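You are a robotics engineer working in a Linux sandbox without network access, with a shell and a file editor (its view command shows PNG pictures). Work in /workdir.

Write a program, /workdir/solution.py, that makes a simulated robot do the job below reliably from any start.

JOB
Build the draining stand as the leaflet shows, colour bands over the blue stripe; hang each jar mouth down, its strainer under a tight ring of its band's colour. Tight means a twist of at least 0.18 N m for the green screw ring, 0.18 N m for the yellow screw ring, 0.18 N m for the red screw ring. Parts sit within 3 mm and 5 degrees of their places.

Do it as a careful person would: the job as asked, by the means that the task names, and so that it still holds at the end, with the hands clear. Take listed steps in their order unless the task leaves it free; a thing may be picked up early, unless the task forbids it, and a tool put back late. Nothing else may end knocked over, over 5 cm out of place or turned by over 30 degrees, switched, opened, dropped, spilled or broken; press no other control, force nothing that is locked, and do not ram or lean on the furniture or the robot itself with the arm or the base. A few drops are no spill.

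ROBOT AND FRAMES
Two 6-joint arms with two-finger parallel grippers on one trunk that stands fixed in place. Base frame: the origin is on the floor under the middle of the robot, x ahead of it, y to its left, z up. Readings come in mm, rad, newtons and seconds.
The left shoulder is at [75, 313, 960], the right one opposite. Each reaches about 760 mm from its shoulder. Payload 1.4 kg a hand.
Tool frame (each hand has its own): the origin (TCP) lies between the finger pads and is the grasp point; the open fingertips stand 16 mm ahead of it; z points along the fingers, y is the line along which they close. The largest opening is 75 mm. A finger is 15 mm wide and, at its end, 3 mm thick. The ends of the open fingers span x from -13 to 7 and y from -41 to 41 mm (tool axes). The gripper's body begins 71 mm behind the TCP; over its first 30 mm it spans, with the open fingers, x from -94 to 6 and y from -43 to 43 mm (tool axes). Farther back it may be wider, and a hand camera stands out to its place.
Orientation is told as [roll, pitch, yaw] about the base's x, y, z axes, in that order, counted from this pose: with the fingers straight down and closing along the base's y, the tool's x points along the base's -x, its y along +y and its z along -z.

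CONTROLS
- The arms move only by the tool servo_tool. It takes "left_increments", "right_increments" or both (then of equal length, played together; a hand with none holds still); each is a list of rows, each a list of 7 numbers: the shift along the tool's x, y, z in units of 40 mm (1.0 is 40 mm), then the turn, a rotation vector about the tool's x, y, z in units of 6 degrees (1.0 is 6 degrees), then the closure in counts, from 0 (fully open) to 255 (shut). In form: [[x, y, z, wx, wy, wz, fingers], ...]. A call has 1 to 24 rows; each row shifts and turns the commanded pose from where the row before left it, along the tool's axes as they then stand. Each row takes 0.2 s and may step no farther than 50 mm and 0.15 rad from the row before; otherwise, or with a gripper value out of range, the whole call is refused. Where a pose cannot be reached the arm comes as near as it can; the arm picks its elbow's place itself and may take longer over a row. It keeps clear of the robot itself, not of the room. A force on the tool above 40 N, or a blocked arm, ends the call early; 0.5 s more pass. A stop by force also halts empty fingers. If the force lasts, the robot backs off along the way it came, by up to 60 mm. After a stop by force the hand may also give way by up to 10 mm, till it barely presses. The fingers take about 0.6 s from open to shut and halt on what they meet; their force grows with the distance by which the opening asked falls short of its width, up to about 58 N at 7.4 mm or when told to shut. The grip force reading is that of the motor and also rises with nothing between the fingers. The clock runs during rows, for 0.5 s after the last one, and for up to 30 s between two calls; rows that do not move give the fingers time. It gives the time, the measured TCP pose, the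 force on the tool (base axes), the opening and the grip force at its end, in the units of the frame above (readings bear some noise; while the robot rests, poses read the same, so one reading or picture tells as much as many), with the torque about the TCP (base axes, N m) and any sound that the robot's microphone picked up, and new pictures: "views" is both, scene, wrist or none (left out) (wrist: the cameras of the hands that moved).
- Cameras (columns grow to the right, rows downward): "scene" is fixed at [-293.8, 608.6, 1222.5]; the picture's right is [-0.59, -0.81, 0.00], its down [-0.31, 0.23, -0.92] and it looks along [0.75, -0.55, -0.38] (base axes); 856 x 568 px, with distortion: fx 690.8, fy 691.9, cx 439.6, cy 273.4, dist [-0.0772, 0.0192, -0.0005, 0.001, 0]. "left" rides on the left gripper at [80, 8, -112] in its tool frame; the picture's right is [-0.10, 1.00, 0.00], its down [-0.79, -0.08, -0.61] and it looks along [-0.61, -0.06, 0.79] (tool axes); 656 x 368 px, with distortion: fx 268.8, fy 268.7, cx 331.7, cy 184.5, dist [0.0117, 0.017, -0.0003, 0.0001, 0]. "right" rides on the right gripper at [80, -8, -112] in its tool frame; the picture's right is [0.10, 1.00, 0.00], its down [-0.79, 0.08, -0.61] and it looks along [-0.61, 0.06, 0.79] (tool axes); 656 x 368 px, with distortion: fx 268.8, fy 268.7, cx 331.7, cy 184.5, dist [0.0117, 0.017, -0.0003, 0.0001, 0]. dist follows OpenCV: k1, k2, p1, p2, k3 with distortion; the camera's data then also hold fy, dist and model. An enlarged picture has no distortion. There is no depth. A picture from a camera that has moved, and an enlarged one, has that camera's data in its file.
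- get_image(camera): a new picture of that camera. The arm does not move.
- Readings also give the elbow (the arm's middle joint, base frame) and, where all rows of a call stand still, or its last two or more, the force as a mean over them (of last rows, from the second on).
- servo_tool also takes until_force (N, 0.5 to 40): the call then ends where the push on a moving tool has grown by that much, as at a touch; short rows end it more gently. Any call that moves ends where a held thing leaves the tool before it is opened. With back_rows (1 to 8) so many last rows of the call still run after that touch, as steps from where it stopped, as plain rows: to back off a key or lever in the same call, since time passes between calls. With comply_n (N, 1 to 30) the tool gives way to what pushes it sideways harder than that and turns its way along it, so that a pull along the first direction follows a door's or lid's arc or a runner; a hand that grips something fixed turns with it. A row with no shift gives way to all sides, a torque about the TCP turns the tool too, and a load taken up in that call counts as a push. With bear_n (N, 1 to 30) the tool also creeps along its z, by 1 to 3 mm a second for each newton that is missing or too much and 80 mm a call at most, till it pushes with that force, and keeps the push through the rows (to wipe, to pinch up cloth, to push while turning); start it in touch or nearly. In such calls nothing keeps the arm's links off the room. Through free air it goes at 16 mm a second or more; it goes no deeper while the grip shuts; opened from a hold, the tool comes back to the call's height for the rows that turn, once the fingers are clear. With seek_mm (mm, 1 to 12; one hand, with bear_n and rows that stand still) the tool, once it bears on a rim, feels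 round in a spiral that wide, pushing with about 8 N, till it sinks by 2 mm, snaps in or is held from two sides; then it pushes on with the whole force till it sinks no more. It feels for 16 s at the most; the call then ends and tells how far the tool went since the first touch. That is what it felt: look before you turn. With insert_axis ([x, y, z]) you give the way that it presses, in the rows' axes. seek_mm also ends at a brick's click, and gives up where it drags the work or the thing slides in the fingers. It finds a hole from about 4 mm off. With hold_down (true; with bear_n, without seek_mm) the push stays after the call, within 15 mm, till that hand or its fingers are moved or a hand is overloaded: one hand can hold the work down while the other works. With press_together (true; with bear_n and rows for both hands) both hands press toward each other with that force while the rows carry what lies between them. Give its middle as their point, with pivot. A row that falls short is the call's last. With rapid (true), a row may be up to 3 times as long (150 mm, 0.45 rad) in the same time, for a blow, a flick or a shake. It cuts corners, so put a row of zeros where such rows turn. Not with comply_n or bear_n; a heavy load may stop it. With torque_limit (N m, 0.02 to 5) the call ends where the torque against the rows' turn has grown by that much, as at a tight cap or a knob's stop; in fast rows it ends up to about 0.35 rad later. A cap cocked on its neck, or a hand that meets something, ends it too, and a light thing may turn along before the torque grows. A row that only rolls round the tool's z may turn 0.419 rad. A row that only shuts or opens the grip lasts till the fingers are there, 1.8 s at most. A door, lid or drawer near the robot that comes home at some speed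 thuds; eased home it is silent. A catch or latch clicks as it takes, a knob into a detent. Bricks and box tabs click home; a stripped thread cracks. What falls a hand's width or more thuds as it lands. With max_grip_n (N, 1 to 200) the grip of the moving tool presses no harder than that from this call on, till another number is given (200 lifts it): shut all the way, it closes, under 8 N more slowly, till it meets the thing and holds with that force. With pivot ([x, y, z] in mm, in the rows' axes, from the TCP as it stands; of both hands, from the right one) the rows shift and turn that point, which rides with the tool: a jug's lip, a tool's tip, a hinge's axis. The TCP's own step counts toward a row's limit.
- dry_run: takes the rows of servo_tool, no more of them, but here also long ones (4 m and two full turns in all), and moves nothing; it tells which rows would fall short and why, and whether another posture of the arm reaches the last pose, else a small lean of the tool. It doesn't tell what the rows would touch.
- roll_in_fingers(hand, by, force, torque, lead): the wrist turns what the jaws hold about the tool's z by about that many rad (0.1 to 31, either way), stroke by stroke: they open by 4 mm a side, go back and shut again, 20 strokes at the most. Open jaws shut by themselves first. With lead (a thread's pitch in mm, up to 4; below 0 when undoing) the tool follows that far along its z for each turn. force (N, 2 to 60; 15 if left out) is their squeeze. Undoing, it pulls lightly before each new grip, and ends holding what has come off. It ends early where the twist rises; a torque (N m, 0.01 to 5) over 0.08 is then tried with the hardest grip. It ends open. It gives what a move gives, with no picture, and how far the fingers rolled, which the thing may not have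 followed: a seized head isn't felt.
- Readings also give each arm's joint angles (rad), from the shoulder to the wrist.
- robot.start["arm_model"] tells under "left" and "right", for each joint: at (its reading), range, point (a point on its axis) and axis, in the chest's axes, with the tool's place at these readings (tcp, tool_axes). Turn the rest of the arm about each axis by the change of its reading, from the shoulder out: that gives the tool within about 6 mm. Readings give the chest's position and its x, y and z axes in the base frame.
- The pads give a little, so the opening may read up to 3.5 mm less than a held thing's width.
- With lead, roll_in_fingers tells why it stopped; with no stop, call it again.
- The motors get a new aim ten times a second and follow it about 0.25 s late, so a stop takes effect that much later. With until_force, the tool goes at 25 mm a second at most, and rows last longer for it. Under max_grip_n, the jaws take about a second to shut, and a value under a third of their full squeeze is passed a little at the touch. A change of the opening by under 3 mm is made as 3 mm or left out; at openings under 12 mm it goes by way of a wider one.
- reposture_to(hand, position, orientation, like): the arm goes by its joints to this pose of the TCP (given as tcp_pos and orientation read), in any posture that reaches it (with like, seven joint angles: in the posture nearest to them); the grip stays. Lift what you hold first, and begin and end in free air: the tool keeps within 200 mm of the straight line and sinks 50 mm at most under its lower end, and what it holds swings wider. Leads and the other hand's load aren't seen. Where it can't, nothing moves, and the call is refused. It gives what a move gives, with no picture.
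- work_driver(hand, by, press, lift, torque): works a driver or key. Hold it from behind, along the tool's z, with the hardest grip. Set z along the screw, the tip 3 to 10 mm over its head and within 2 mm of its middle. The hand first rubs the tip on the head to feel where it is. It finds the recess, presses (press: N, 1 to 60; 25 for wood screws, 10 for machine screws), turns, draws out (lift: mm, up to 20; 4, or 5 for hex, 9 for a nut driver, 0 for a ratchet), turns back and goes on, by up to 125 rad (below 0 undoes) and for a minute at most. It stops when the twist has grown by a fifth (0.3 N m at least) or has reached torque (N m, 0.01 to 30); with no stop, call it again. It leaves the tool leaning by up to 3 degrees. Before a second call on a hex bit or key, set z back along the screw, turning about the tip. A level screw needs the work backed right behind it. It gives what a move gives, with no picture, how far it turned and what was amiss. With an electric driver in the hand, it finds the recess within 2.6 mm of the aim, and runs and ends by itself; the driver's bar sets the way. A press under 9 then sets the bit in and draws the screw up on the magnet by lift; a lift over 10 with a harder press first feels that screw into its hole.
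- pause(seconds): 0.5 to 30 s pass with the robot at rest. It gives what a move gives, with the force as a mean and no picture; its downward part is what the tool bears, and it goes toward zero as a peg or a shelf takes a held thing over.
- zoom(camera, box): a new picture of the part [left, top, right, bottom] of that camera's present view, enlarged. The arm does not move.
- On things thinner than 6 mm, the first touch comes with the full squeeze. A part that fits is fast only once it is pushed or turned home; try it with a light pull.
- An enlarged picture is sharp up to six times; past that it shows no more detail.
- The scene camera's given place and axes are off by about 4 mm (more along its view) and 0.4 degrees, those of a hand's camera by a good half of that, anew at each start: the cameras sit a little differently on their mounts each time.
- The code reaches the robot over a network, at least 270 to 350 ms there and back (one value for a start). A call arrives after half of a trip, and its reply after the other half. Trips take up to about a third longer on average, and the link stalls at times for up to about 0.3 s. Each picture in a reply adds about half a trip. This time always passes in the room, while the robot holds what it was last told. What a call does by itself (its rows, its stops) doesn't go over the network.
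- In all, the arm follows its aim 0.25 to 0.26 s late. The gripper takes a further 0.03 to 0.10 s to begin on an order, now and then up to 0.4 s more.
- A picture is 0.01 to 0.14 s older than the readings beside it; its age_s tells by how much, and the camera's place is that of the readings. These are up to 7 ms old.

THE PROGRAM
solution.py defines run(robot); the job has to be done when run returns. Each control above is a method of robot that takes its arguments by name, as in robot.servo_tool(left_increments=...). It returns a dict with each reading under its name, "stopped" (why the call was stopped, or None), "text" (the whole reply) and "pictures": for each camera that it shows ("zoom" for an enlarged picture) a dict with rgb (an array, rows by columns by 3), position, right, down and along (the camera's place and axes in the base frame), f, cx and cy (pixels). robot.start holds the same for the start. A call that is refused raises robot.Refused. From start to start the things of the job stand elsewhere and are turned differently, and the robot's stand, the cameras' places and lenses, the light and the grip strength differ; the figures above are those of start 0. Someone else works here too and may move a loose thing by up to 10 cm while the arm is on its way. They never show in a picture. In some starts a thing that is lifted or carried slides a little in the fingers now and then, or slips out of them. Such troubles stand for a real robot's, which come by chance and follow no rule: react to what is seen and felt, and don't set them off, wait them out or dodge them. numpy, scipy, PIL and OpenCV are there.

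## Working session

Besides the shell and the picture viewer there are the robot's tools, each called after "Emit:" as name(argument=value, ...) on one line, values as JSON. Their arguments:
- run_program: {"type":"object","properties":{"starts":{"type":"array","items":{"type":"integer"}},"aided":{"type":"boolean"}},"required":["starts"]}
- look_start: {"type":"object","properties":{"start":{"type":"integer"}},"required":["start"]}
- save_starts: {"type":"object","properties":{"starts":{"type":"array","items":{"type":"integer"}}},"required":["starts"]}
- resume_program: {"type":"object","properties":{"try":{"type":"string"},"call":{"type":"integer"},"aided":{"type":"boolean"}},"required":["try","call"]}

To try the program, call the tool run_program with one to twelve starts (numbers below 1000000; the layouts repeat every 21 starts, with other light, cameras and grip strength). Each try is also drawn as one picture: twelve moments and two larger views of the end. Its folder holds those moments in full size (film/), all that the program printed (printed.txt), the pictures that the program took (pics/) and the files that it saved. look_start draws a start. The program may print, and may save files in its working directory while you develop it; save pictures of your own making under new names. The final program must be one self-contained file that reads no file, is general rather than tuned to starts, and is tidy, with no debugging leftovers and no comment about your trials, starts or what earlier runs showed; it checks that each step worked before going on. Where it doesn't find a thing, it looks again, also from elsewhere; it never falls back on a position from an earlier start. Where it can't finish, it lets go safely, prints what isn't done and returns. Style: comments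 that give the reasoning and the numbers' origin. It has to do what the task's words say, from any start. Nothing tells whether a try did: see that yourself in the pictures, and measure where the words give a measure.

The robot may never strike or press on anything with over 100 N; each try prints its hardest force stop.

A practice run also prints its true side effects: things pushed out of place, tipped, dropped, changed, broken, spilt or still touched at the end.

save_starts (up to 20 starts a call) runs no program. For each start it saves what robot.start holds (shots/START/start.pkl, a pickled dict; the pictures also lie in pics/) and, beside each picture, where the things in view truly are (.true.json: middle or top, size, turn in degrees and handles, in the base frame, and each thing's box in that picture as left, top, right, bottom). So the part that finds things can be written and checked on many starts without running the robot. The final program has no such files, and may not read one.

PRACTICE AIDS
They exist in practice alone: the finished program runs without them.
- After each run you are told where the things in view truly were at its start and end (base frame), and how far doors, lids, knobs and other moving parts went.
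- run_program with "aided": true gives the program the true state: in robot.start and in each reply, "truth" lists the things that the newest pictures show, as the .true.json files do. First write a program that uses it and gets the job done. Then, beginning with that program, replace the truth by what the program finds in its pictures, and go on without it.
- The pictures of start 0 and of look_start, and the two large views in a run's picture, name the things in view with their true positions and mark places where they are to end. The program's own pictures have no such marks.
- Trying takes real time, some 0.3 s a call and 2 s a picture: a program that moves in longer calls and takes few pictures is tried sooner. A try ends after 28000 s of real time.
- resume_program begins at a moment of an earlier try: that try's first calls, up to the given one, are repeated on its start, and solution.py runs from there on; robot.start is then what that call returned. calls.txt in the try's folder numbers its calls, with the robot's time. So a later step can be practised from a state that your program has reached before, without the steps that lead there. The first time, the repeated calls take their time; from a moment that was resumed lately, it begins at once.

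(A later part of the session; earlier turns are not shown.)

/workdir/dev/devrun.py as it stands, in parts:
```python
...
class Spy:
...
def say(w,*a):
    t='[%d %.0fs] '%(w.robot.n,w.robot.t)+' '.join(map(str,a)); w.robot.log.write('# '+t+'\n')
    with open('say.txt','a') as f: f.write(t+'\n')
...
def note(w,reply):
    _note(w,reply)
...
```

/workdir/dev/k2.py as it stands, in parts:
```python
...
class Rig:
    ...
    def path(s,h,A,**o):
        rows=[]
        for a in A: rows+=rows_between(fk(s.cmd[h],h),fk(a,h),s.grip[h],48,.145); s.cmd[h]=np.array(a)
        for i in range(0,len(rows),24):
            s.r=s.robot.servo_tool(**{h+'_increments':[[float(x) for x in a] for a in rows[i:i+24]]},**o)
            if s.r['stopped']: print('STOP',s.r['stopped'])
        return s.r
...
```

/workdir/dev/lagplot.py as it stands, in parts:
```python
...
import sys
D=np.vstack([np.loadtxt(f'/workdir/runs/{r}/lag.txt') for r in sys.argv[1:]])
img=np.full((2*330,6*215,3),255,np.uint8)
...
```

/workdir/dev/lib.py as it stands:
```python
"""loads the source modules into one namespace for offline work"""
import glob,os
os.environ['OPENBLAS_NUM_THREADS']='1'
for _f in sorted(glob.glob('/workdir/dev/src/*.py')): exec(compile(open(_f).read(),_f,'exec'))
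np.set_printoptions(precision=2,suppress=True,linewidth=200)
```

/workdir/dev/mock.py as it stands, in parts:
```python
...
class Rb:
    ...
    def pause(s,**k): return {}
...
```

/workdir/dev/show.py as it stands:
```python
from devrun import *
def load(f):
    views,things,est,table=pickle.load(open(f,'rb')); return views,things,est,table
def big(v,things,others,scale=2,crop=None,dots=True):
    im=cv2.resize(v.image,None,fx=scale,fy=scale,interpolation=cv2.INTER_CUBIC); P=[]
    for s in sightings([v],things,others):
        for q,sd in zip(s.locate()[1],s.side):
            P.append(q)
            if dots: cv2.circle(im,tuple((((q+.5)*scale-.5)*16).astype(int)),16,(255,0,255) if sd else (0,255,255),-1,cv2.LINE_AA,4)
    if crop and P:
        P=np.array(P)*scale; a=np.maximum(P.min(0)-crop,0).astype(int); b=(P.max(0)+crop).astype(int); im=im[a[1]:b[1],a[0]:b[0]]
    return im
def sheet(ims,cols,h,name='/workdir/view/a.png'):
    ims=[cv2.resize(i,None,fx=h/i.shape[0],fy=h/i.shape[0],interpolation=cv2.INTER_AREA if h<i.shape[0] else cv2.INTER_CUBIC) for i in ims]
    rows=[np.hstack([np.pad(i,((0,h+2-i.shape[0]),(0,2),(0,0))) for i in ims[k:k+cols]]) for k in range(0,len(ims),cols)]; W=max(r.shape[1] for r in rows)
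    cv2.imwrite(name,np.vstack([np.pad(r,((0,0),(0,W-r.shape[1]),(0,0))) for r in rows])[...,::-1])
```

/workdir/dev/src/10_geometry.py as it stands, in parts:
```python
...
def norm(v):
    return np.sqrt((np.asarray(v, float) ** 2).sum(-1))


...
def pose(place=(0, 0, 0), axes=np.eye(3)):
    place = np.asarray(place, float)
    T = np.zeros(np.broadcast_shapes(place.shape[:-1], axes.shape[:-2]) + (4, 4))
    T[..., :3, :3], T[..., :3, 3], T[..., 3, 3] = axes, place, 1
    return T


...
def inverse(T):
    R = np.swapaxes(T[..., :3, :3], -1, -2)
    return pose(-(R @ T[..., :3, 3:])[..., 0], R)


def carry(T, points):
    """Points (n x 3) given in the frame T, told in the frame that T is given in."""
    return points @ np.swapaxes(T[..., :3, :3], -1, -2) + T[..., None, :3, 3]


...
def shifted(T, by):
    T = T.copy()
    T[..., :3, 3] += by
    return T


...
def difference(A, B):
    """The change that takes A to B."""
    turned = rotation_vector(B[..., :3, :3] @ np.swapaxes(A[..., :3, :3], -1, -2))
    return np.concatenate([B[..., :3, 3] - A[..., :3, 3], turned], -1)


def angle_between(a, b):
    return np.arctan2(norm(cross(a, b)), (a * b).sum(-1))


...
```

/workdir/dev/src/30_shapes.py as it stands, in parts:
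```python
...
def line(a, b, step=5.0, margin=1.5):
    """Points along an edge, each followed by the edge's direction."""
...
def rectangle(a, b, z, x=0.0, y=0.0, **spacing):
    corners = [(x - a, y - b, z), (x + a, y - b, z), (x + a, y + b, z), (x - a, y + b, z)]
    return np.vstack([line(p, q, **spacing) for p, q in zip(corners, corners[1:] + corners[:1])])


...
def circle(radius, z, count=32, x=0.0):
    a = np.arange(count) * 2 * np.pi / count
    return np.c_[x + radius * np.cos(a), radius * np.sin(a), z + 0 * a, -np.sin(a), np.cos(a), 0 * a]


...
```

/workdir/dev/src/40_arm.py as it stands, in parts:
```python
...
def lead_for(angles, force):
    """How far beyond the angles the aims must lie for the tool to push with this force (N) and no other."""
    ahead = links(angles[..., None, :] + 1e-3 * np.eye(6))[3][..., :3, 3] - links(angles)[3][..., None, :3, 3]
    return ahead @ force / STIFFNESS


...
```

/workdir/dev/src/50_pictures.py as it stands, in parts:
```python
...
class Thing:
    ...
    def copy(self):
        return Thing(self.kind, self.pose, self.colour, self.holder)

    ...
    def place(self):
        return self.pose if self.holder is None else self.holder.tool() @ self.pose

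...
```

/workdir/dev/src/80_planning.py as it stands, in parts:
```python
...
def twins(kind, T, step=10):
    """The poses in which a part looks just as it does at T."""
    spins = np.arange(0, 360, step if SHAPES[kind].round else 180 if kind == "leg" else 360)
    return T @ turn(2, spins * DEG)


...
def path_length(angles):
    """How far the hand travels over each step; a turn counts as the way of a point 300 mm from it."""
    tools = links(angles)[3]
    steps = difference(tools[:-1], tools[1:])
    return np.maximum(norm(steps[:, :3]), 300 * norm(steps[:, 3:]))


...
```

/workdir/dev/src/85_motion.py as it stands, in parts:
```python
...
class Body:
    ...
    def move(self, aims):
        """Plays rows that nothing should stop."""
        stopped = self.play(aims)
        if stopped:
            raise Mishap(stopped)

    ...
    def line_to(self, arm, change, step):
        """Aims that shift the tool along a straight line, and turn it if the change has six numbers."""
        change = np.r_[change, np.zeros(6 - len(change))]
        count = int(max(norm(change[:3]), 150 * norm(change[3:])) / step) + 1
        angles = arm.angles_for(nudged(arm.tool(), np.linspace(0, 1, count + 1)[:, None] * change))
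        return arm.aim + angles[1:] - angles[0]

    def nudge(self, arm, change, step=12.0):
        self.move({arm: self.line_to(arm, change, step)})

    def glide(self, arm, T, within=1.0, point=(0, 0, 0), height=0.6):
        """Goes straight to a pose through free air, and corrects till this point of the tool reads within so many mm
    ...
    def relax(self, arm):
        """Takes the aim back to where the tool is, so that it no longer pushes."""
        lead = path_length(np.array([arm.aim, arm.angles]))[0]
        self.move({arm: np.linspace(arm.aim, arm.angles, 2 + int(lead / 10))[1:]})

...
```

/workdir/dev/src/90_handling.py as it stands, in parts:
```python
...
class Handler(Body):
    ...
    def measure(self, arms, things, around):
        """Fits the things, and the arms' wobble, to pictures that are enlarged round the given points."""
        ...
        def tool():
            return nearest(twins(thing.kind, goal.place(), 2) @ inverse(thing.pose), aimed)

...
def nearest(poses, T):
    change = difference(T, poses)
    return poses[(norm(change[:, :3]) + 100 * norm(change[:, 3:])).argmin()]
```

View /workdir/view/a.png

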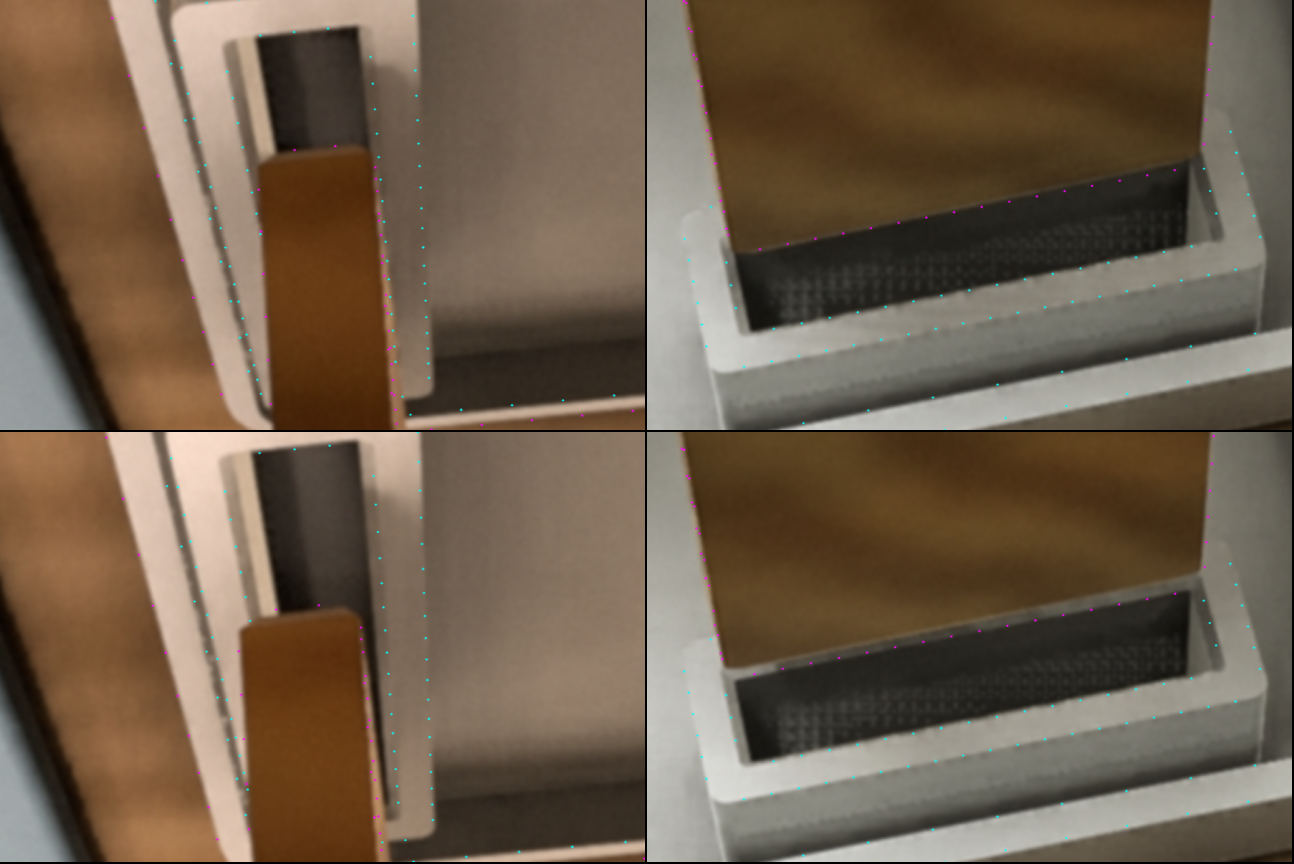

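```bash
cd /workdir/runs/019_start7; awk '/^\[(29[0-9]|3[0-9][0-9]) /' say.txt | grep -v measure | cut -c1-150 | head -32;  grep -E "^(31[4-9]|32[0-5]|33[6-9]|34[0-4]|37[0-9]|38[01]) " trace.txt | cut -c1-170; ls m03[0-7]*l.jpg; awk '/^\[(6[0-9][0-9]|7[0-7][0-9]) /' say.txt | grep -v measure | cut -c1-170 | head -50
```

```text
[293 516s] recognise ring [449. 397. 753.] merit 1.00 [-0.3  0.9 -0.  -0.   0.  -0. ]
[305 534s] recognise ring held merit 0.95 [ 0.2  0.2  0.2  0.  -0.1 -0. ]
[312 550s] recognise ring held merit 0.93 [ 0.7  0.3 -1.   0.  -0.4 -0. ]
[312 550s] recognise jar [320. -76. 786.] merit 0.60 [ 0.3  0.4  0.2  0.   0.  -0.1]
[312 550s] recognise strainer [320. -75. 833.] merit 0.83 [ 0.5 -0.1 -0.5  0.1 -0.  -0.5]
[315 553s] off [ -0.7  -2.4 -66.6   0.4   0.5  -0. ]
[319 558s] off [  0.2  -0.7 -21.1  -0.5  -0.4   0.1]
[325 566s] short 8.451315903928958
[330 570s] off [ -0.1   0.5 -12.8  -0.1   0.1  -0.4]
[335 575s] off [  0.8  -0.1 -19.6  -0.1   0.2  -0.6]
[344 588s] short 8.644523124465536
[349 591s] off [  0.2  -1.2 -13.5   0.    0.1   0.2]
[353 595s] off [ -0.9  -0.1 -21.8  -0.1   0.    0.3]
[363 608s] short 8.719301666484853
[368 612s] off [  0.9  -1.7 -15.1   0.   -0.   -0.1]
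[372 616s] off [  0.2  -0.9 -21.8  -0.1  -0.2   0.4]
[381 628s] short 0.6897721016771357
[388 635s] recognise ring [321. -76. 839.] merit 0.95 [-1.2 -0.4  0.1  0.2  0.3  0.3]
[391 638s] placed [ 1.2  0.3 -0.3  0.2 -0.2 -0.2]
[391 638s] >> start_thread jar ring
[396 650s] recognise ring [319. -76. 839.] merit 1.00 [ 0.2 -0.5 -0.1 -0.1 -0.  -0.1]
316 556s servo_tool l rows 5 sum [ 8.1 -3.6 45.1 -0.1  0.7 -0.1] grip 255 -> p [322.9, -72.7, 872.5] w 44.6 f [-0.3, 0.1, 0.1] t [0.01, -0.01, 0.04] 
320 560s servo_tool l rows 2 sum [ 1.1 -0.3  8.4  0.2 -0.6 -0.2] grip 255 -> p [323.2, -72.6, 862.2] w 44.6 f [0.6, -1.4, -0.2] t [0.02, 0.0, 0.0] 
321 561s servo_tool l rows 2 sum [-0.9 -0.3  0.  -0.  -0.1 -0.1] grip 255 -> p [323.3, -73.5, 862.9] w 44.6 f [-0.5, 0.8, 0.4] t [-0.02, -0.05, 0.01] 
322 563s servo_tool l rows 1 sum [ 0.8 -0.1  3.9 -0.1 -0.1 -0.1] grip 255 -> p [325.5, -75.0, 861.2] w 44.6 f [2.8, -3.2, 0.0] t [0.0, 0.04, 0.02] 
323 564s servo_tool l rows 2 sum [ 2.4  0.   3.5 -0.2  0.3  0. ] grip 255 -> p [324.2, -75.3, 860.3] w 44.6 f [1.5, -2.3, 3.4] t [0.03, 0.03, -0.02] 
324 565s servo_tool l rows 2 sum [ 1.9  0.6  3.6 -0.3  0.5 -0. ] grip 255 -> p [325.1, -74.5, 859.6] w 44.6 f [-2.2, 3.1, 2.0] t [0.03, -0.03, 0.03] 
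325 566s servo_tool l rows 2 sum [ 2.1 -0.1  3.6 -0.2  0.5  0. ] grip 255 -> p [324.2, -74.8, 859.5] w 44.6 f [-2.3, 3.7, 2.9] t [0.03, -0.02, -0.01] 
336 578s servo_tool l rows 2 sum [ 1.9  0.1 10.9  0.2  0.4  0.5] grip 255 -> p [323.1, -71.7, 863.2] w 44.6 f [0.5, 0.2, 0.1] t [0.03, 0.06, 0.01] 
337 579s servo_tool l rows 2 sum [-0.3  0.1  1.3 -0.1  0.2 -0. ] grip 255 -> p [323.0, -72.0, 863.1] w 44.6 f [-0.6, 0.9, 0.6] t [0.01, 0.0, -0.02] 
338 580s servo_tool l rows 2 sum [-0.1  0.2  0.7 -0.   0.1 -0. ] grip 255 -> p [324.2, -71.7, 861.6] w 44.6 f [-4.3, 4.9, -0.8] t [0.0, -0.08, 0.02] 
339 582s servo_tool l rows 2 sum [ 0.5 -0.5  0.5 -0.2 -0.   0.1] grip 255 -> p [324.0, -71.9, 861.6] w 44.6 f [-0.6, 0.2, 0.0] t [0.0, 0.02, -0.03] 
340 583s servo_tool l rows 2 sum [ 0.3 -0.3  0.2 -0.1 -0.   0.1] grip 255 -> p [324.8, -72.2, 861.3] w 44.6 f [2.3, -3.9, 0.5] t [0.07, 0.03, 0.02] 
341 584s servo_tool l rows 2 sum [-0.3 -1.4 -1.7  0.1 -0.2  0. ] grip 255 -> p [323.3, -72.5, 860.9] w 44.6 f [0.1, 0.2, -0.5] t [0.01, 0.01, -0.03] 
342 585s servo_tool l rows 1 sum [ 0.2  0.   4.1  0.1 -0.2 -0.1] grip 255 -> p [324.1, -74.1, 860.0] w 44.6 f [-0.2, -0.2, 1.9] t [0.03, 0.03, -0.01] 
343 587s servo_tool l rows 2 sum [ 1.2  0.9  3.9 -0.   0.1 -0. ] grip 255 -> p [324.9, -73.2, 859.8] w 44.6 f [1.7, -1.9, 4.5] t [0.08, 0.04, 0.01] 
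344 588s servo_tool l rows 1 sum [1.4 0.  3.8 0.  0.1 0.1] grip 255 -> p [324.4, -73.1, 859.6] w 44.6 f [-2.6, 4.7, 2.1] t [-0.02, 0.03, 0.0] 
373 619s servo_tool l rows 2 sum [ 3.3 -0.9 11.6 -0.2 -0.  -0.4] grip 255 -> p [322.5, -72.7, 865.5] w 44.6 f [0.2, -0.7, 0.8] t [0.03, 0.01, 0.03] 
374 620s servo_tool l rows 2 sum [ 0.7  0.   0.3 -0.1  0.1 -0.1] grip 255 -> p [321.7, -72.4, 864.0] w 44.6 f [-0.6, 0.1, 0.3] t [0.02, 0.04, -0.04] 
375 621s servo_tool l rows 1 sum [ 0.6 -0.4  3.9  0.1  0.   0. ] grip 255 -> p [320.9, -73.3, 860.1] w 44.6 f [2.1, -4.2, -0.2] t [0.06, -0.01, -0.01] 
376 622s servo_tool l rows 1 sum [0.4 0.5 4.  0.  0.1 0. ] grip 255 -> p [321.5, -73.2, 857.0] w 44.6 f [0.1, -0.8, 0.3] t [0.02, 0.0, 0.0] 
377 624s servo_tool l rows 1 sum [ 0.6  0.4  4.   0.   0.2 -0. ] grip 255 -> p [323.0, -72.3, 853.3] w 44.6 f [2.7, -3.1, -0.1] t [0.02, 0.01, 0.0] 
378 625s servo_tool l rows 1 sum [ 0.8 -0.1  3.9  0.  -0.  -0. ] grip 255 -> p [322.7, -72.5, 852.1] w 44.6 f [2.3, -4.0, 2.9] t [0.09, 0.06, 0.01] 
379 626s servo_tool l rows 1 sum [ 0.8 -0.1  3.9  0.  -0.  -0. ] grip 255 -> p [320.8, -73.5, 851.6] w 44.6 f [2.6, -3.5, 3.9] t [0.19, 0.07, 0.01] 
380 627s servo_tool l rows 1 sum [ 0.8 -0.1  3.9  0.  -0.  -0. ] grip 255 -> p [320.8, -73.4, 851.0] w 44.6 f [2.1, -1.9, 7.4] t [0.21, 0.13, -0.02] 
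381 628s servo_tool l rows 1 sum [ 0.9 -0.   3.9  0.  -0.  -0. ] grip 255 -> p [321.5, -73.1, 851.2] w 44.6 f [0.7, -0.9, 8.6] t [0.29, 0.09, 0.0] 
m0315l.jpg
m0319l.jpg
m0330l.jpg
m0335l.jpg
m0349l.jpg
m0353l.jpg
m0368l.jpg
m0372l.jpg
[602 970s] recognise jar [320. -75. 786.] merit 0.74 [ 2.1 -1.2 -0.1  0.  -0.   0. ]
[604 972s] placed [-1.9  1.2  0.   0.  -0.   0. ]
[604 972s] >> put strainer 
[604 972s] >> pick right strainer strainer
[604 972s] pick right strainer 38 0.8724969855926434 16.21502714189983
[614 1002s] recognise strainer [363.  -2. 745.] merit 0.70 [ 6.1 -0.7 -4.   0.   1.5 -1. ]
[628 1021s] XX pick Lost("the strainer isn't where it was")
[628 1021s] >> recover the strainer isn't where it was
[633 1029s] >> find_again strainer
[633 1029s] >> hunt strainer steel 
[646 1055s] seek strainer 0.82 [399. -75. 741.] [(0.76, array([398., -75., 743.]))]
[646 1055s] >> hang_jar yellow
[646 1055s] saved 0646_hang_jar
[646 1055s] >> cap_jar yellow
[646 1055s] >> put strainer 
[646 1055s] >> pick right strainer strainer
[646 1055s] pick right strainer 38 0.47315568852109136 0.0010308675986565798
[652 1075s] recognise strainer [371.  -3. 742.] merit 0.20 [-1.   0.2  0.1  0.  -0.  -0.1]
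[652 1075s] XX pick Lost("the strainer isn't where it was")
[652 1075s] >> recover the strainer isn't where it was
[655 1080s] >> find_again strainer
[655 1080s] >> hunt strainer steel 
[668 1104s] seek strainer 0.72 [398. -76. 743.] [(0.29, array([401., -66., 741.]))]
[680 1130s] seek strainer 0.79 [398. -76. 743.] [(0.3, array([406., -81., 742.]))]
[692 1157s] seek strainer 0.54 [403. -77. 741.] [(0.29, array([401., -83., 744.]))]
[698 1172s] seek strainer 0.45 [ 419. -401.  741.] [(0.61, array([ 416., -398.,  745.]))]
[698 1172s] >> hang_jar yellow
[698 1172s] saved 0698_hang_jar
[698 1172s] >> cap_jar yellow
[698 1172s] >> put strainer 
[698 1172s] >> pick right strainer strainer
[698 1172s] pick right strainer 38 0.6561957559376228 2.680293785671861
[707 1200s] recognise strainer [ 416. -398.  745.] merit 0.65 [-3.3 -1.8  2.9  2.2 -1.2  0.4]
[722 1220s] recognise strainer held merit 0.93 [ 0.7  0.9 -2.2  0.  -0.7 -0.5]
[729 1241s] recognise strainer held merit 0.88 [-0.8 -0.3  1.1 -0.   0.4 -0.2]
[729 1241s] recognise jar [322. -76. 786.] merit 0.73 [-2.1 -2.7  0.1  0.   0.  -0.1]
[732 1244s] off [ -0.2  -2.2 -64.5   0.5   0.7   0.3]
[736 1248s] off [  1.7   1.  -24.2   0.4   0.1   1. ]
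[746 1263s] short 11.05332430443707
[751 1266s] off [  1.2  -4.6 -19.4  -1.8  -0.3  -1.1]
[756 1272s] off [  0.3   0.6 -26.   -0.1   0.5  -0.4]
[763 1282s] short 5.420956776196817
[770 1289s] recognise strainer [321. -78. 833.] merit 0.89 [-0.4  2.   1.2 -0.2 -0.3 -0.3]
[773 1291s] placed [ 0.3 -2.  -0.8  0.1 -0.   0.2]
[773 1291s] >> put ring 
[773 1291s] >> pick left ring ring
[773 1291s] pick left ring 46 0.7083890547168272 11.998350316480044
[778 1307s] recognise ring [358. 399. 753.] merit 0.94 [-0.3 -0.2 -0.1 -0.  -0.   0.1]
```

```bash
cd /workdir/dev; cat > t2.py <<'E'
from lib import *
import glob
rows=[]
for d in sorted(glob.glob('/workdir/runs/019_start[1237]')):
    L=np.loadtxt(d+'/lag.txt')
    for h in (0,1):
        A=L[L[:,1]==h]
        aim,ang,f=A[:,2:8],A[:,8:14],A[:,14:17]
        for i in range(1,len(A)):
            rows.append(np.r_[aim[i]-ang[i-1],ang[i]-ang[i-1],aim[i-1]-ang[i-1],aim[i]-ang[i],f[i],path_length(np.array([aim[i-1],aim[i]]))[0],aim[i]-aim[i-1]])
R=np.array(rows); print(R.shape)
free=(np.abs(R[:,26])<1.6)&(R[:,27]<14)
im=np.full((800,1290,3),255,np.uint8)
for j in range(6):
    ox,oy=215+430*(j%3),200+400*(j//3); s=190/0.9
    cv2.line(im,(ox-200,oy),(ox+200,oy),(180,180,180)); cv2.line(im,(ox,oy-190),(ox,oy+190),(180,180,180)); cv2.line(im,(ox-190,oy+190),(ox+190,oy-190),(220,220,220))
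    for k in (-.5,.5): cv2.line(im,(int(ox+k*s),oy-5),(int(ox+k*s),oy+5),(0,0,0))
    for r in R[free]:
        x,y=r[j]/DEG,r[6+j]/DEG
        if abs(x)<.95 and abs(y)<.9: cv2.circle(im,(int(ox+x*s),int(oy-y*s)),1,(200,0,0) if r[12+j]>0 else (0,0,200),-1)
    cv2.putText(im,'J%d'%(j+1),(ox-190,oy-170),0,.6,(0,0,0))
cv2.imwrite('/workdir/view/a.png',im)
E
python t2.py
```

```text
(2552, 34)
```

View /workdir/view/a.png

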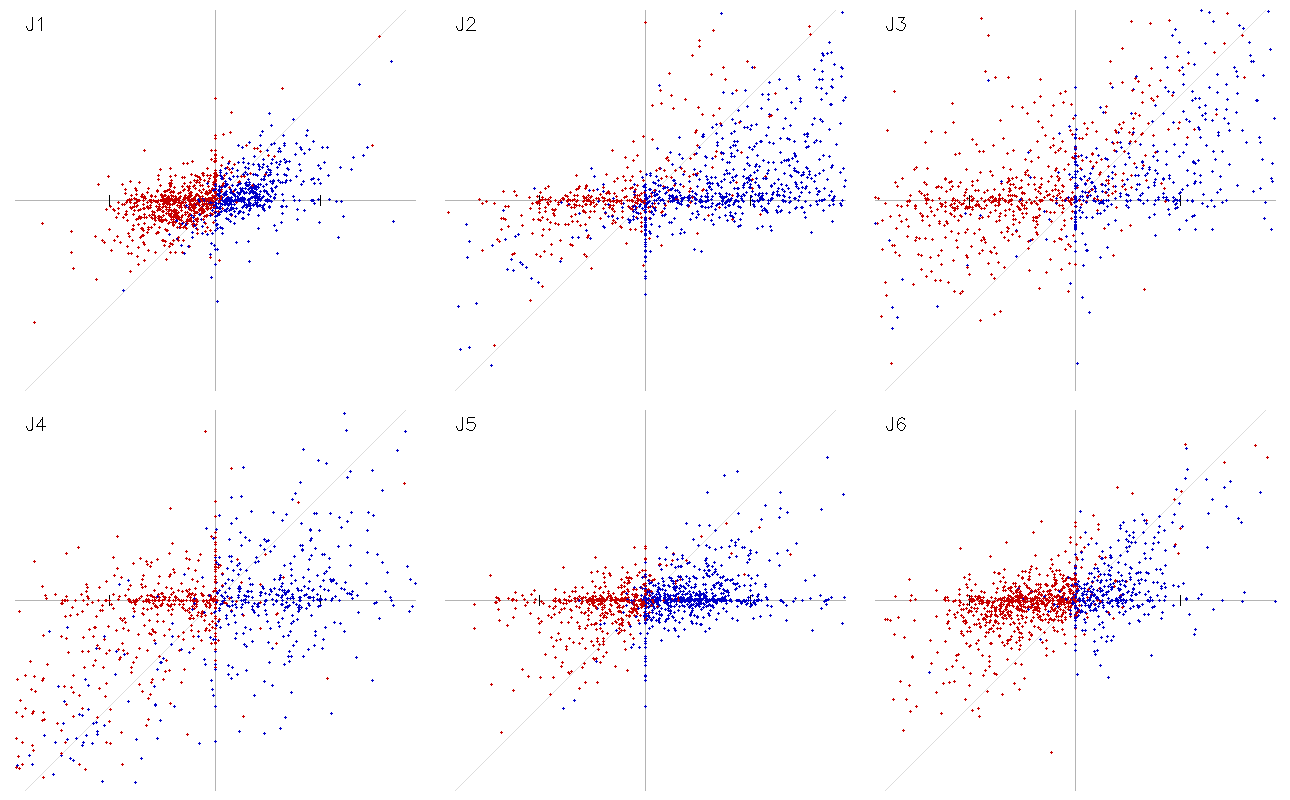

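```bash
cd /workdir/dev; cat > t3.py <<'E'
from show import *
import re,glob,sys
for d in sys.argv[1:]:
    d='/workdir/runs/'+d; L=np.loadtxt(d+'/lag.txt'); last=None
    for l in open(d+'/say.txt'):
        m=re.match(r'\[(\d+) \d+s\] (\w+) (.*)',l)
        if not m: continue
        n=int(m[1])
        if n>1000: break
        if m[2]=='measure': last=n
        if m[2]=='short':
            views,things,est,table=load(d+'/m%04d.pkl'%last); t=things[0]
            if len(things)<2 or t.kind not in('leg','ring','strainer'): continue
            arm=t.holder; h=HANDS.index(arm.hand); host=things[1]
            low={'leg':-LEG_HALF,'ring':-8,'strainer':-6.5}[t.kind]; top={'leg':SOCKET_TOP,'ring':MESH_TOP,'strainer':JAR_HALF}[t.kind]
            o=[]
            for r in L[(L[:,0]>last)&(L[:,0]<=n)&(L[:,1]==h)]:
                arm.aim,arm.angles=r[2:8],r[8:14]
                T=inverse(host.pose)@t.place(); p=carry(T,np.array([[0,0,low]]))[0]-top*UP
                if t.kind=='leg': p[0]-=np.sign(p[0])*124
                else: p[:2]=(host.pose[:3,:3]@p)[:2]
                o.append(np.r_[p,(np.arctan2(T[1,0],T[0,0])/DEG+90)%180-90 if t.kind=='leg' else 0,angle_between(T[:3,2],UP)/DEG])
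            o=np.array(o); i=np.argmax(o[:,2]<1.0)
            print(d[-1],n,t.kind[:4],'%5.1f'%float(m[3]),'before',o[i-1].round(1),'at',o[i].round(1),'end',o[-1].round(1))
E
python t3.py 019_start3 019_start7 019_start1 019_start5 019_start2| cut -c1-150
```

```text
3 72 leg   0.2 before [ 0.4 -0.1  4.4 -0.2  0.2] at [ 0.2 -1.3 -1.   0.1  0.5] end [ -0.8   0.9 -18.3   0.    0.2]
3 121 leg  15.9 before [-0.3 -0.5  1.4 -0.   0.2] at [ 2.2 -0.9 -1.1 -0.3  0.3] end [ 0.9  0.3 -2.6 -0.3  0.4]
3 139 leg  16.3 before [ 0.7  0.3  3.9 -0.2  0.2] at [ 0.3  0.6 -0.6 -0.   0.2] end [ 0.6  0.3 -2.2 -0.   0.3]
3 160 leg  16.3 before [ 0.2  2.   1.2 -0.1  0.2] at [ 0.   1.7 -0.5  0.1  0.1] end [-0.4  2.4 -2.2  0.1  0.5]
3 176 leg  15.5 before [ 0.1 -0.2  2.7  0.1  0.4] at [ 1.6 -1.5 -2.1 -0.1  0.2] end [ 1.2  0.2 -3.  -0.1  0.6]
3 194 leg  15.0 before [-1.6 -0.2  4.4  0.2  0.2] at [-1.9  2.6 -0.2  0.2  0.4] end [ 0.9  0.5 -3.5 -0.4  0.5]
3 212 leg  16.7 before [ 0.7 -0.6  2.9  0.   0.2] at [ 1.1 -0.  -0.2 -0.4  0.3] end [ 3.5 -1.8 -1.8 -0.4  0. ]
3 241 leg  17.3 before [0.2 0.8 2.9 0.2 0.2] at [1.  0.9 0.4 0.1 0.3] end [ 0.8  0.7 -1.2 -0.2  0.5]
3 262 leg  16.3 before [-0.1 -0.4  1.2  0.1  0.2] at [-0.2  1.  -1.3 -0.4  0. ] end [ 0.2  0.5 -2.2 -0.4  0.1]
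3 279 leg  16.7 before [-0.   0.6  1.6 -0.2  0.2] at [-0.5  2.1 -0.1 -0.1  0. ] end [ 0.7  0.5 -1.8 -0.2  0.2]
3 300 leg  16.4 before [ 0.4 -1.5  3.1 -0.   0.3] at [ 0.8 -1.9 -1.  -0.4  0.2] end [ 0.7 -0.5 -2.1 -0.3  0.1]
3 325 leg   0.6 before [-2.2  0.   1.7  0.   0.2] at [ 1.7 -1.1 -0.5 -0.3  0.1] end [  0.    0.2 -17.9  -0.5   0.5]
3 431 stra   0.1 before [1.6 0.  2.7 0.  0.3] at [-0.3  1.1 -1.8  0.   0.3] end [  0.2   0.8 -10.9   0.    0.5]
3 478 ring  -0.2 before [ 1.1 -0.6  2.4  0.   0.3] at [-1.2 -0.3 -1.5  0.   0.2] end [ 0.4 -1.  -8.   0.   0.7]
3 695 stra   3.2 before [-0.7 -0.2  3.   0.   0.3] at [0.4 1.6 0.7 0.  0. ] end [ 0.2  1.  -7.8  0.   0.3]
3 742 ring  -0.2 before [-0.2 -0.1  3.8  0.   0.1] at [-0.   0.9  0.9  0.   0.1] end [ 0.3 -0.5 -8.   0.   0.4]
7 67 leg   0.6 before [ 0.2  0.1  3.6 -0.1  0.3] at [-1.3 -1.  -0.7  0.1  0.5] end [ -0.3   0.4 -17.9   0.1   0.2]
7 118 leg   1.4 before [0.8 0.3 4.3 0.  0.3] at [-0.6 -1.5  0.1 -0.1  0.2] end [ -0.6   0.9 -17.1   0.1   0.3]
7 277 stra   2.0 before [0.6 0.5 2.7 0.  0.2] at [-1.   1.5 -1.2  0.   0.4] end [ 0.1  0.4 -9.   0.   0.2]
7 325 ring   8.5 before [ 1.1 -2.2  1.5  0.   0.9] at [ 2.1 -1.4  0.8  0.   0.8] end [ 1.3 -1.6  0.6  0.   0.8]
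7 344 ring   8.6 before [-0.9  0.4  1.7  0.   0.3] at [-0.3 -1.7  1.   0.   0.1] end [ 0.3 -0.8  0.8  0.   0.8]
7 363 ring   8.7 before [2.3 0.1 1.1 0.  0.3] at [ 1.5 -0.5  0.9  0.   0.2] end [ 1.5 -0.5  0.9  0.   0.2]
7 381 ring   0.7 before [-2.4 -0.5  1.7  0.   0.2] at [-2.  -0.6 -1.5  0.   0.3] end [-2.2 -0.8 -7.1  0.   0.1]
7 746 stra  11.1 before [-1.1 -0.   2.8  0.   0.3] at [2.2 1.3 0.3 0.  0.4] end [1.3 4.1 0.2 0.  1.3]
7 763 stra   5.4 before [-0.4  0.   5.6  0.   0.2] at [-1.1 -1.5  0.9  0.   0.4] end [-0.6  5.3 -5.3  0.   2.2]
7 818 ring  -0.3 before [-1.7 -0.4  2.4  0.   0.1] at [-0.1  1.1  0.   0.   0.1] end [-1.1 -0.3 -8.1  0.   0.3]
1 59 leg  -0.5 before [-0.4 -0.3  4.1 -0.1  0.2] at [-0.4  0.6  0.6 -0.3  0.2] end [ -0.1   0.6 -19.    0.1   0.3]
1 118 leg   1.2 before [-0.2 -1.   2.2 -0.1  0.1] at [ 0.1  0.6 -1.8  0.2  0.2] end [ -0.2   1.4 -17.3   0.3   0.1]
1 217 stra   2.7 before [ 0.3 -0.7  1.4  0.   0.3] at [-0.6  0.8 -3.1  0.   0.3] end [ 1.1  0.6 -8.3  0.   0.3]
1 315 ring  -0.8 before [-1.1 -0.1  2.9  0.   0.1] at [ 0.8 -0.6  0.7  0.   0.2] end [ 0.5  0.7 -8.6  0.   0.1]
1 522 stra   4.1 before [-1.1 -0.1  2.   0.   0.1] at [-0.1  0.3 -0.2  0.   0.6] end [ 1.5  0.  -6.9  0.   0.3]
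1 570 ring  -0.8 before [ 0.4 -0.3  1.5  0.   0.2] at [-0.   0.5 -2.2  0.   0.1] end [ 0.2  0.1 -8.6  0.   0.2]
1 794 stra   3.4 before [-0.4 -0.8  2.5  0.   0.1] at [-0.2  0.4 -0.7  0.   0.1] end [-0.9  0.7 -7.6  0.   0. ]
1 846 ring   0.1 before [0.1 0.7 2.6 0.  0.1] at [ 0.8 -1.1 -0.1  0.   0.1] end [-0.1 -0.2 -7.7  0.   0.3]
5 55 leg  15.4 before [0.3 0.3 3.7 0.1 0.3] at [-0.3 -1.5 -0.7  0.1  0.1] end [-1.1 -0.2 -3.1 -0.3  0.7]
5 78 leg  -0.4 before [ 0.6  0.3  4.4 -0.2  0.3] at [ 1.2  0.5 -1.6 -0.1  0.1] end [ -0.2  -0.8 -18.9   0.2   0.2]
5 130 leg   0.5 before [-0.7 -0.3  2.4 -0.2  0.3] at [-0.4 -0.3 -0.6 -0.1  0.3] end [  0.4  -0.2 -18.    0.    0.2]
5 234 stra   3.1 before [0.1 0.  3.6 0.  0.1] at [ 0.8 -0.2  0.4  0.   0.1] end [ 0.4 -0.7 -7.9  0.   0.4]
5 288 ring  -0.2 before [ 0.6 -0.1  1.9  0.   0.2] at [ 0.1  1.  -1.4  0.   0.2] end [ 1.4 -0.9 -7.9  0.   0.6]
5 749 stra   6.6 before [-0.3  0.7  1.9  0.   0.4] at [-0.6 -0.2 -1.7  0.   0. ] end [ 6.5  7.3 -4.3  0.   2.2]
5 767 stra   8.0 before [0.3 0.5 3.1 0.  0.3] at [-0.4  0.3 -1.3  0.   0.1] end [ 2.1  3.4 -3.   0.   0.9]
5 790 stra   6.1 before [1.1 0.5 1.3 0.  0.2] at [ 1.6 -0.8 -2.7  0.   0.3] end [ 4.4  3.5 -4.9  0.   0.9]
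5 810 stra   1.7 before [-2.3  0.4  1.9  0.   0.2] at [-1.3  1.2 -1.9  0.   0.4] end [11.6 17.1 -9.   0.   4.7]
2 64 leg  -1.1 before [-0.1  0.3  1.2 -0.2  0.1] at [ 0.2  0.4 -2.8  0.3  0.2] end [  0.2   0.  -19.6   0.2   0. ]
2 118 leg   0.4 before [-0.5 -0.3  3.1 -0.   0.1] at [-0.4 -0.6 -0.2  0.   0.2] end [  0.3   0.6 -18.1   0.1   0.1]
2 223 stra   2.5 before [0.8 1.  1.8 0.  0.2] at [-0.2 -0.3 -3.   0.   0.1] end [ 1.3 -0.8 -8.4  0.   0.3]
2 274 ring  -0.4 before [0.4 0.6 3.3 0.  0. ] at [ 0.2 -0.4 -0.6  0.   0. ] end [-0.3 -0.4 -8.2  0.   0.1]
```

```bash
cd /workdir/dev; cat >> devrun.py <<'E'
def wake(robot,path,n):
    views,things,est,table=pickle.load(open(path,'rb'))
    w=Job.__new__(Job); w.robot=Spy(robot,n); w.reply=robot.start; w.arms=est.arms; w.estimate=est; w.table=table
    w.random=np.random.default_rng(0); w.tight=set(); w.holes={}; w.screwer=None
    return w,things
E
cat > ../solution.py <<'E'
import sys; sys.path.insert(0,'/workdir/dev')
import devrun
from devrun import *
def run(robot):
    devrun.KEEP=False
    w,(leg,dish)=wake(robot,'/workdir/runs/019_start3/m0110.pkl',110); arm=leg.holder
    T0=shifted(arm.tool(),8*UP)
    def err(T): return difference(T,arm.tool())[:3]
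    for style in ('1row','4rows','4rows+rest','cont','dither'):
        E=[]
        for rep in range(3):
            w.move({arm:w.line_to(arm,difference(arm.tool(),shifted(T0,20*UP)),12)})
            w.move({arm:w.line_to(arm,difference(arm.tool(),shifted(T0,10*UP)),4)})
            e=[err(T0)]
            for k in range(5 if style!='cont' else 2):
                if style=='1row': aims=w.line_to(arm,-4*UP,4.1)
                elif style=='4rows': aims=w.line_to(arm,-4*UP,1.1)
                elif style=='4rows+rest': aims=w.line_to(arm,-4*UP,1.1); aims=np.vstack([aims]+[aims[-1]]*4)
                elif style=='cont': aims=w.line_to(arm,-10*UP,1.1)
                else:
                    aims=w.line_to(arm,-4*UP,1.1); aims=np.vstack([aims]+[aims[-1]]*6)
                    aims=aims+np.outer(np.array([2,2,-1.7,-1.7,1.3,1.3,-.9,-.9,0,0]),STICKING)
                w.move({arm:aims}); e.append(err(T0))
            w.note(w.robot.pause(seconds=1)); e.append(err(T0))
            e=np.array(e); print(style,'x',e[:,0].round(1),'y',e[:,1].round(1),'z',e[:,2].round(1))
E
```

```text
(no output)
```

Emit:
resume_program(try="019_start3", call=110)

```text
start 3: the program ran to its end; ended at 444 s after 111 calls; force stops 0; side effects: jr leg0 is still touched; picture: runs/020_start3/film.png
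truly, at the start (base frame, mm): drip dish middle [497.0, 35.0, 746.0], turned -89.0 degrees; holed bar middle [458.0, 458.0, 765.0], turned 1.0 degrees; stand leg middle [550.0, 350.0, 785.0], turned -89.0 degrees; stand leg middle [551.0, 290.0, 785.0], turned -89.0 degrees; sprouting jar middle [670.0, -147.0, 781.0], turned -87.0 degrees; mesh strainer middle [313.0, -134.0, 751.0], turned -162.0 degrees; sprouting jar middle [414.0, -181.0, 796.0], turned -110.0 degrees; mesh strainer middle [557.0, -333.0, 751.0], turned 102.0 degrees; sprouting jar middle [544.0, -446.0, 786.0], turned -117.0 degrees; mesh strainer middle [620.0, -284.0, 747.0], turned -79.0 degrees; green screw ring middle [377.0, 8.0, 743.0], turned 178.0 degrees; yellow screw ring middle [360.0, 346.0, 753.0], turned -89.0 degrees; red screw ring middle [450.0, 348.0, 753.0], turned -89.0 degrees; draining stand parts board middle [459.0, -261.0, 740.0], turned -90.0 degrees; draining stand parts board middle [460.0, 378.0, 748.0], turned -89.0 degrees
truly, at the end (base frame, mm): drip dish middle [498.0, 35.0, 746.0], turned -89.0 degrees; holed bar middle [458.0, 458.0, 765.0], turned 1.0 degrees; stand leg middle [503.0, -90.0, 816.0], turned -87.0 degrees; stand leg middle [495.0, 159.0, 780.0], turned -89.0 degrees; sprouting jar middle [670.0, -147.0, 781.0], turned -87.0 degrees; mesh strainer middle [313.0, -134.0, 751.0], turned -162.0 degrees; sprouting jar middle [414.0, -181.0, 796.0], turned -110.0 degrees; mesh strainer middle [557.0, -333.0, 751.0], turned 102.0 degrees; sprouting jar middle [544.0, -446.0, 786.0], turned -117.0 degrees; mesh strainer middle [620.0, -284.0, 747.0], turned -79.0 degrees; green screw ring middle [377.0, 8.0, 743.0], turned 178.0 degrees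; yellow screw ring middle [360.0, 346.0, 753.0], turned -89.0 degrees; red screw ring middle [450.0, 348.0, 753.0], turned -89.0 degrees; draining stand parts board middle [459.0, -261.0, 740.0], turned -90.0 degrees; draining stand leaflet middle [806.0, 43.0, 868.0], turned -94.0 degrees; napkin middle [631.0, -544.0, 757.0], its own corners [[739.0, -546.0, 741.0], [641.0, -508.0, 735.0], [521.0, -518.0, 736.0], [610.0, -602.0, 736.0]], 16% lying open
truly, parts that move: pizza box right back ear turns from 90 (shut) to 0 (open) degrees: 0 at the start, 0 to 0 on the way, 0 at the end
1row x [1.3 2.9 1.9 1.8 0.6 0.9 0.9] y [ 0.6  0.1 -1.3 -0.7 -0.4 -0.5 -0.5] z [15.4 16.1 12.7  7.3  1.4 -1.3 -1.3]
1row x [0.3 2.6 1.6 2.3 1.9 1.6 1.8] y [-2.  -0.2 -1.5  0.5 -2.3 -2.2 -2. ] z [15.7 12.4  8.4  3.1  2.3 -2.3 -1.9]
1row x [ 1.  -0.3  0.4  0.2  0.9  0.6  0.7] y [ 2.2 -0.4 -0.9 -1.5 -0.3 -1.4 -1.2] z [10.9 10.5  7.7  4.8  0.7 -1.6 -1.7]
4rows x [ 1.7 -0.4  2.   0.7  1.1  1.2  1.2] y [ 0.6 -0.1  0.5  0.5 -0.1 -0.2 -0.2] z [13.5  7.7  7.7  2.2  0.3 -2.3 -2.4]
4rows x [ 0.6 -0.5 -0.9 -1.  -1.  -1.2 -1.2] y [-0.8 -0.3 -1.1 -1.3 -0.8 -1.1 -1. ] z [11.2  6.3  3.   0.3 -3.2 -6.6 -6.8]
4rows x [ 0.3 -2.9 -2.4 -1.3 -2.2  1.  -1.2] y [-2.  -0.5 -1.4 -1.9 -2.1  0.7 -1.4] z [16.4  3.5  2.3 -0.2 -4.  -5.8 -5.8]
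4rows+rest x [-1.5 -0.6 -0.4  0.3  0.4  0.6  0.6] y [ 0.3 -0.4 -0.5  0.4 -0.3 -0.7 -0.5] z [ 8.2  5.6  3.8 -0.3 -2.  -6.3 -6.4]
4rows+rest x [1.1 1.9 2.4 2.8 2.4 3.7 3.7] y [-0.5  0.4  0.2  0.2  0.3  0.   0. ] z [13.2  7.8  7.8  4.5 -0.1 -1.9 -1.9]
4rows+rest x [4.3 1.8 1.4 2.7 2.2 2.4 2.4] y [ 0.  -0.7 -0.9 -1.5 -0.2 -2.1 -2. ] z [21.9 15.8 11.6  9.8  3.6  1.9  1.8]
cont x [1.6 3.3 3.5 3.4] y [ 1.3  0.1 -0.3 -0.4] z [14.   9.8 -1.  -1.3]
cont x [1.5 0.6 2.3 2.4] y [-1.1 -1.2 -2.5 -2. ] z [19.5  7.2  0.4  0. ]
cont x [0.3 0.8 2.5 2.4] y [-0.6 -1.  -2.7 -2.8] z [14.7  8.4  2.4  2.2]
dither x [-0.2 -0.2  0.1 -0.5  0.2  0.3  0.4] y [-0.7 -0.5 -1.9 -0.8 -1.8 -0.2 -0.9] z [ 7.9  5.3  3.7  2.5 -1.7 -9.  -7.4]
dither x [0.1 0.7 1.9 0.8 2.1 1.3 1.4] y [-1.6 -2.4 -3.  -0.3 -1.3 -2.  -2. ] z [17.7 10.5  9.3 -0.7  0.9 -4.2 -4. ]
dither x [0.3 1.3 1.1 1.4 1.4 2.2 2.3] y [-2.5  0.3  1.   0.4 -0.  -1.5 -1.4] z [18.4  9.4  3.9  0.3  0.9 -3.  -2.9]
```

```bash
cd /workdir/dev; cat > ../solution.py <<'E'
import sys; sys.path.insert(0,'/workdir/dev')
import devrun
from devrun import *
def run(robot):
    devrun.KEEP=False
    w,(leg,dish)=wake(robot,'/workdir/runs/019_start3/m0110.pkl',110); arm=leg.holder
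    x=min(ENDS,key=lambda x:norm(carry(dish.pose,x*X[None])[0]-leg.place()[:3,3]))
    aimed=arm.tool()
    def tool(): return nearest(twins('leg',dish.pose@pose((x,0,SOCKET_FLOOR+LEG_HALF)))@inverse(leg.pose),aimed)
    def where():
        T=inverse(dish.pose)@leg.place(); return (carry(T,np.array([[0,0,-LEG_HALF]]))[0]-[x,0,SOCKET_TOP]).round(1)
    def press(down,side,n=18):
        k=np.arange(n); r=side*np.minimum(np.minimum(k/3,1),(n-1-k)/3)
        F=np.c_[r*np.cos(k*np.pi/3),r*np.sin(k*np.pi/3),-down+0*k]
        w.move({arm:arm.angles+np.array([lead_for(arm.angles,f) for f in F])})
    for style,off in [('w',0),('w',1.5),('w',-1.5),('w',3),('w',-3),('s',0),('s',2),('s',-3)]:
        w.glide(arm,shifted(tool(),28*UP),1.5,leg.pose[:3,3],0.3)
        marks=carry(dish.pose,rectangle(6,26,SOCKET_TOP,x,step=12)[:,:3])
        w.measure(list(w.arms.values()),[leg,dish],np.vstack([marks+d for d in MARGINS]))
        T=shifted(tool(),off*dish.pose[:3,0]); w.glide(arm,shifted(T,22.5*UP),0.8,leg.pose[:3,3],0.3)
        log=[where()]; hs=[]
        while len(hs)<8:
            change=difference(arm.tool(),T); hs.append(-change[2])
            if hs[-1]<12 or len(hs)>2 and hs[-3]-hs[-1]<1.5: break
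            change*=0.6*(hs[-1]>18); change[2]=-4; w.nudge(arm,change,4.1)
        log.append(where())
        if style=='w':
            for down,side in ((4,0),(4,1),(4,2),(6,3)):
                if where()[2]<-8: break
                press(down,side,18 if side else 3); log.append((down,side,where(),arm.force.round()))
        elif where()[2]>-8:
            w.relax(arm); t0=w.robot.t
            r=w.robot.servo_tool(left_increments=[[0,0,0,0,0,0,255]]*2,bear_n=8,seek_mm=5,insert_axis=(arm.tool()[:3,:3].T@-UP).tolist())
            w.note(r); arm.aim=arm.angles.copy(); log.append((where(),round(w.robot.t-t0),[l for l in r['text'].split('\n') if not l.startswith(('left','right','chest','time'))]))
        print(style,off,*log); w.relax(arm); w.nudge(arm,(6-where()[2])*UP,4)
E
```

```text
(no output)
```

Emit:
resume_program(try="019_start3", call=110)

```text
start 3: the program crashed; ended at 421 s after 130 calls; force stops 0; side effects: jr leg0 is still touched; picture: runs/021_start3/film.png
truly, at the start (base frame, mm): drip dish middle [497.0, 35.0, 746.0], turned -89.0 degrees; holed bar middle [458.0, 458.0, 765.0], turned 1.0 degrees; stand leg middle [550.0, 350.0, 785.0], turned -89.0 degrees; stand leg middle [551.0, 290.0, 785.0], turned -89.0 degrees; sprouting jar middle [670.0, -147.0, 781.0], turned -87.0 degrees; mesh strainer middle [313.0, -134.0, 751.0], turned -162.0 degrees; sprouting jar middle [414.0, -181.0, 796.0], turned -110.0 degrees; mesh strainer middle [557.0, -333.0, 751.0], turned 102.0 degrees; sprouting jar middle [544.0, -446.0, 786.0], turned -117.0 degrees; mesh strainer middle [620.0, -284.0, 747.0], turned -79.0 degrees; green screw ring middle [377.0, 8.0, 743.0], turned 178.0 degrees; yellow screw ring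 middle [360.0, 346.0, 753.0], turned -89.0 degrees; red screw ring middle [450.0, 348.0, 753.0], turned -89.0 degrees; draining stand parts board middle [459.0, -261.0, 740.0], turned -90.0 degrees; draining stand parts board middle [460.0, 378.0, 748.0], turned -89.0 degrees
truly, at the end (base frame, mm): drip dish middle [490.0, 37.0, 746.0], turned -92.0 degrees; holed bar middle [458.0, 458.0, 765.0], turned 1.0 degrees; stand leg middle [490.0, -87.0, 782.0], turned -91.0 degrees; stand leg middle [494.0, 161.0, 780.0], turned -91.0 degrees; sprouting jar middle [670.0, -147.0, 781.0], turned -87.0 degrees; mesh strainer middle [313.0, -134.0, 751.0], turned -162.0 degrees; sprouting jar middle [414.0, -181.0, 796.0], turned -110.0 degrees; mesh strainer middle [557.0, -333.0, 751.0], turned 102.0 degrees; sprouting jar middle [544.0, -446.0, 786.0], turned -117.0 degrees; mesh strainer middle [620.0, -284.0, 747.0], turned -79.0 degrees; green screw ring middle [377.0, 8.0, 743.0], turned 178.0 degrees; yellow screw ring middle [360.0, 346.0, 753.0], turned -89.0 degrees; draining stand parts board middle [459.0, -261.0, 740.0], turned -90.0 degrees; draining stand leaflet middle [806.0, 43.0, 868.0], turned -94.0 degrees; napkin middle [631.0, -544.0, 757.0], its own corners [[739.0, -546.0, 741.0], [641.0, -508.0, 735.0], [521.0, -518.0, 736.0], [610.0, -602.0, 736.0]], 16% lying open
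w 0 [-1.  -0.5  1.5] [-1.8  2.4 -2.2] (4, 0, array([-0.8, -0.9, -7.6]), array([ 3., -3.,  1.])) (4, 1, array([ -1.1,  -0.1, -16.5]), array([ 2., -3.,  1.]))
w 1.5 [ 1.5 -0.3  3. ] [ 0.6 -0.4 -2.3] (4, 0, array([-0.1, -0.7, -2.7]), array([-1.,  2.,  3.])) (4, 1, array([ -1.2,  -0.2, -11.9]), array([-1.,  1.,  1.]))
w -1.5 [-1.6 -1.   1. ] [-0.7  1.1 -2.2] (4, 0, array([-1.6, -0. , -9.1]), array([ 2., -2.,  1.]))
w 3 [ 2.6 -0.5  4.4] [-0.8  1.  -7. ] (4, 0, array([ -1.6,   0. , -15.7]), array([ 4., -4.,  0.]))
w -3 [-3.  -0.2  1. ] [ -1.6   1.6 -10.8]
s 0 [-0.3 -1.8  1.5] [-0.1 -0.  -8. ]
s 2 [ 0.2 -0.9  2.2] [ 0.5 -0.4 -7.9] (array([  3.7,   2.9, -19. ]), 19, ['the left tool went since the first touch: [-0.7, 0.3, -0.4]'])
Traceback (most recent call last):
  File "solution.py", line 17, in run
    w.glide(arm,shifted(tool(),28*UP),1.5,leg.pose[:3,3],0.3)
    ~~~~~~~^^^^^^^^^^^^^^^^^^^^^^^^^^^^^^^^^^^^^^^^^^^^^^^^^^
  File "/workdir/dev/src/85_motion.py", line 104, in glide
    self.check_free(arm)
    ~~~~~~~~~~~~~~~^^^^^
  File "/workdir/dev/src/85_motion.py", line 78, in check_free
    raise Mishap(f"the {arm.hand} hand has met something")
lib.Mishap: the left hand has met something
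```

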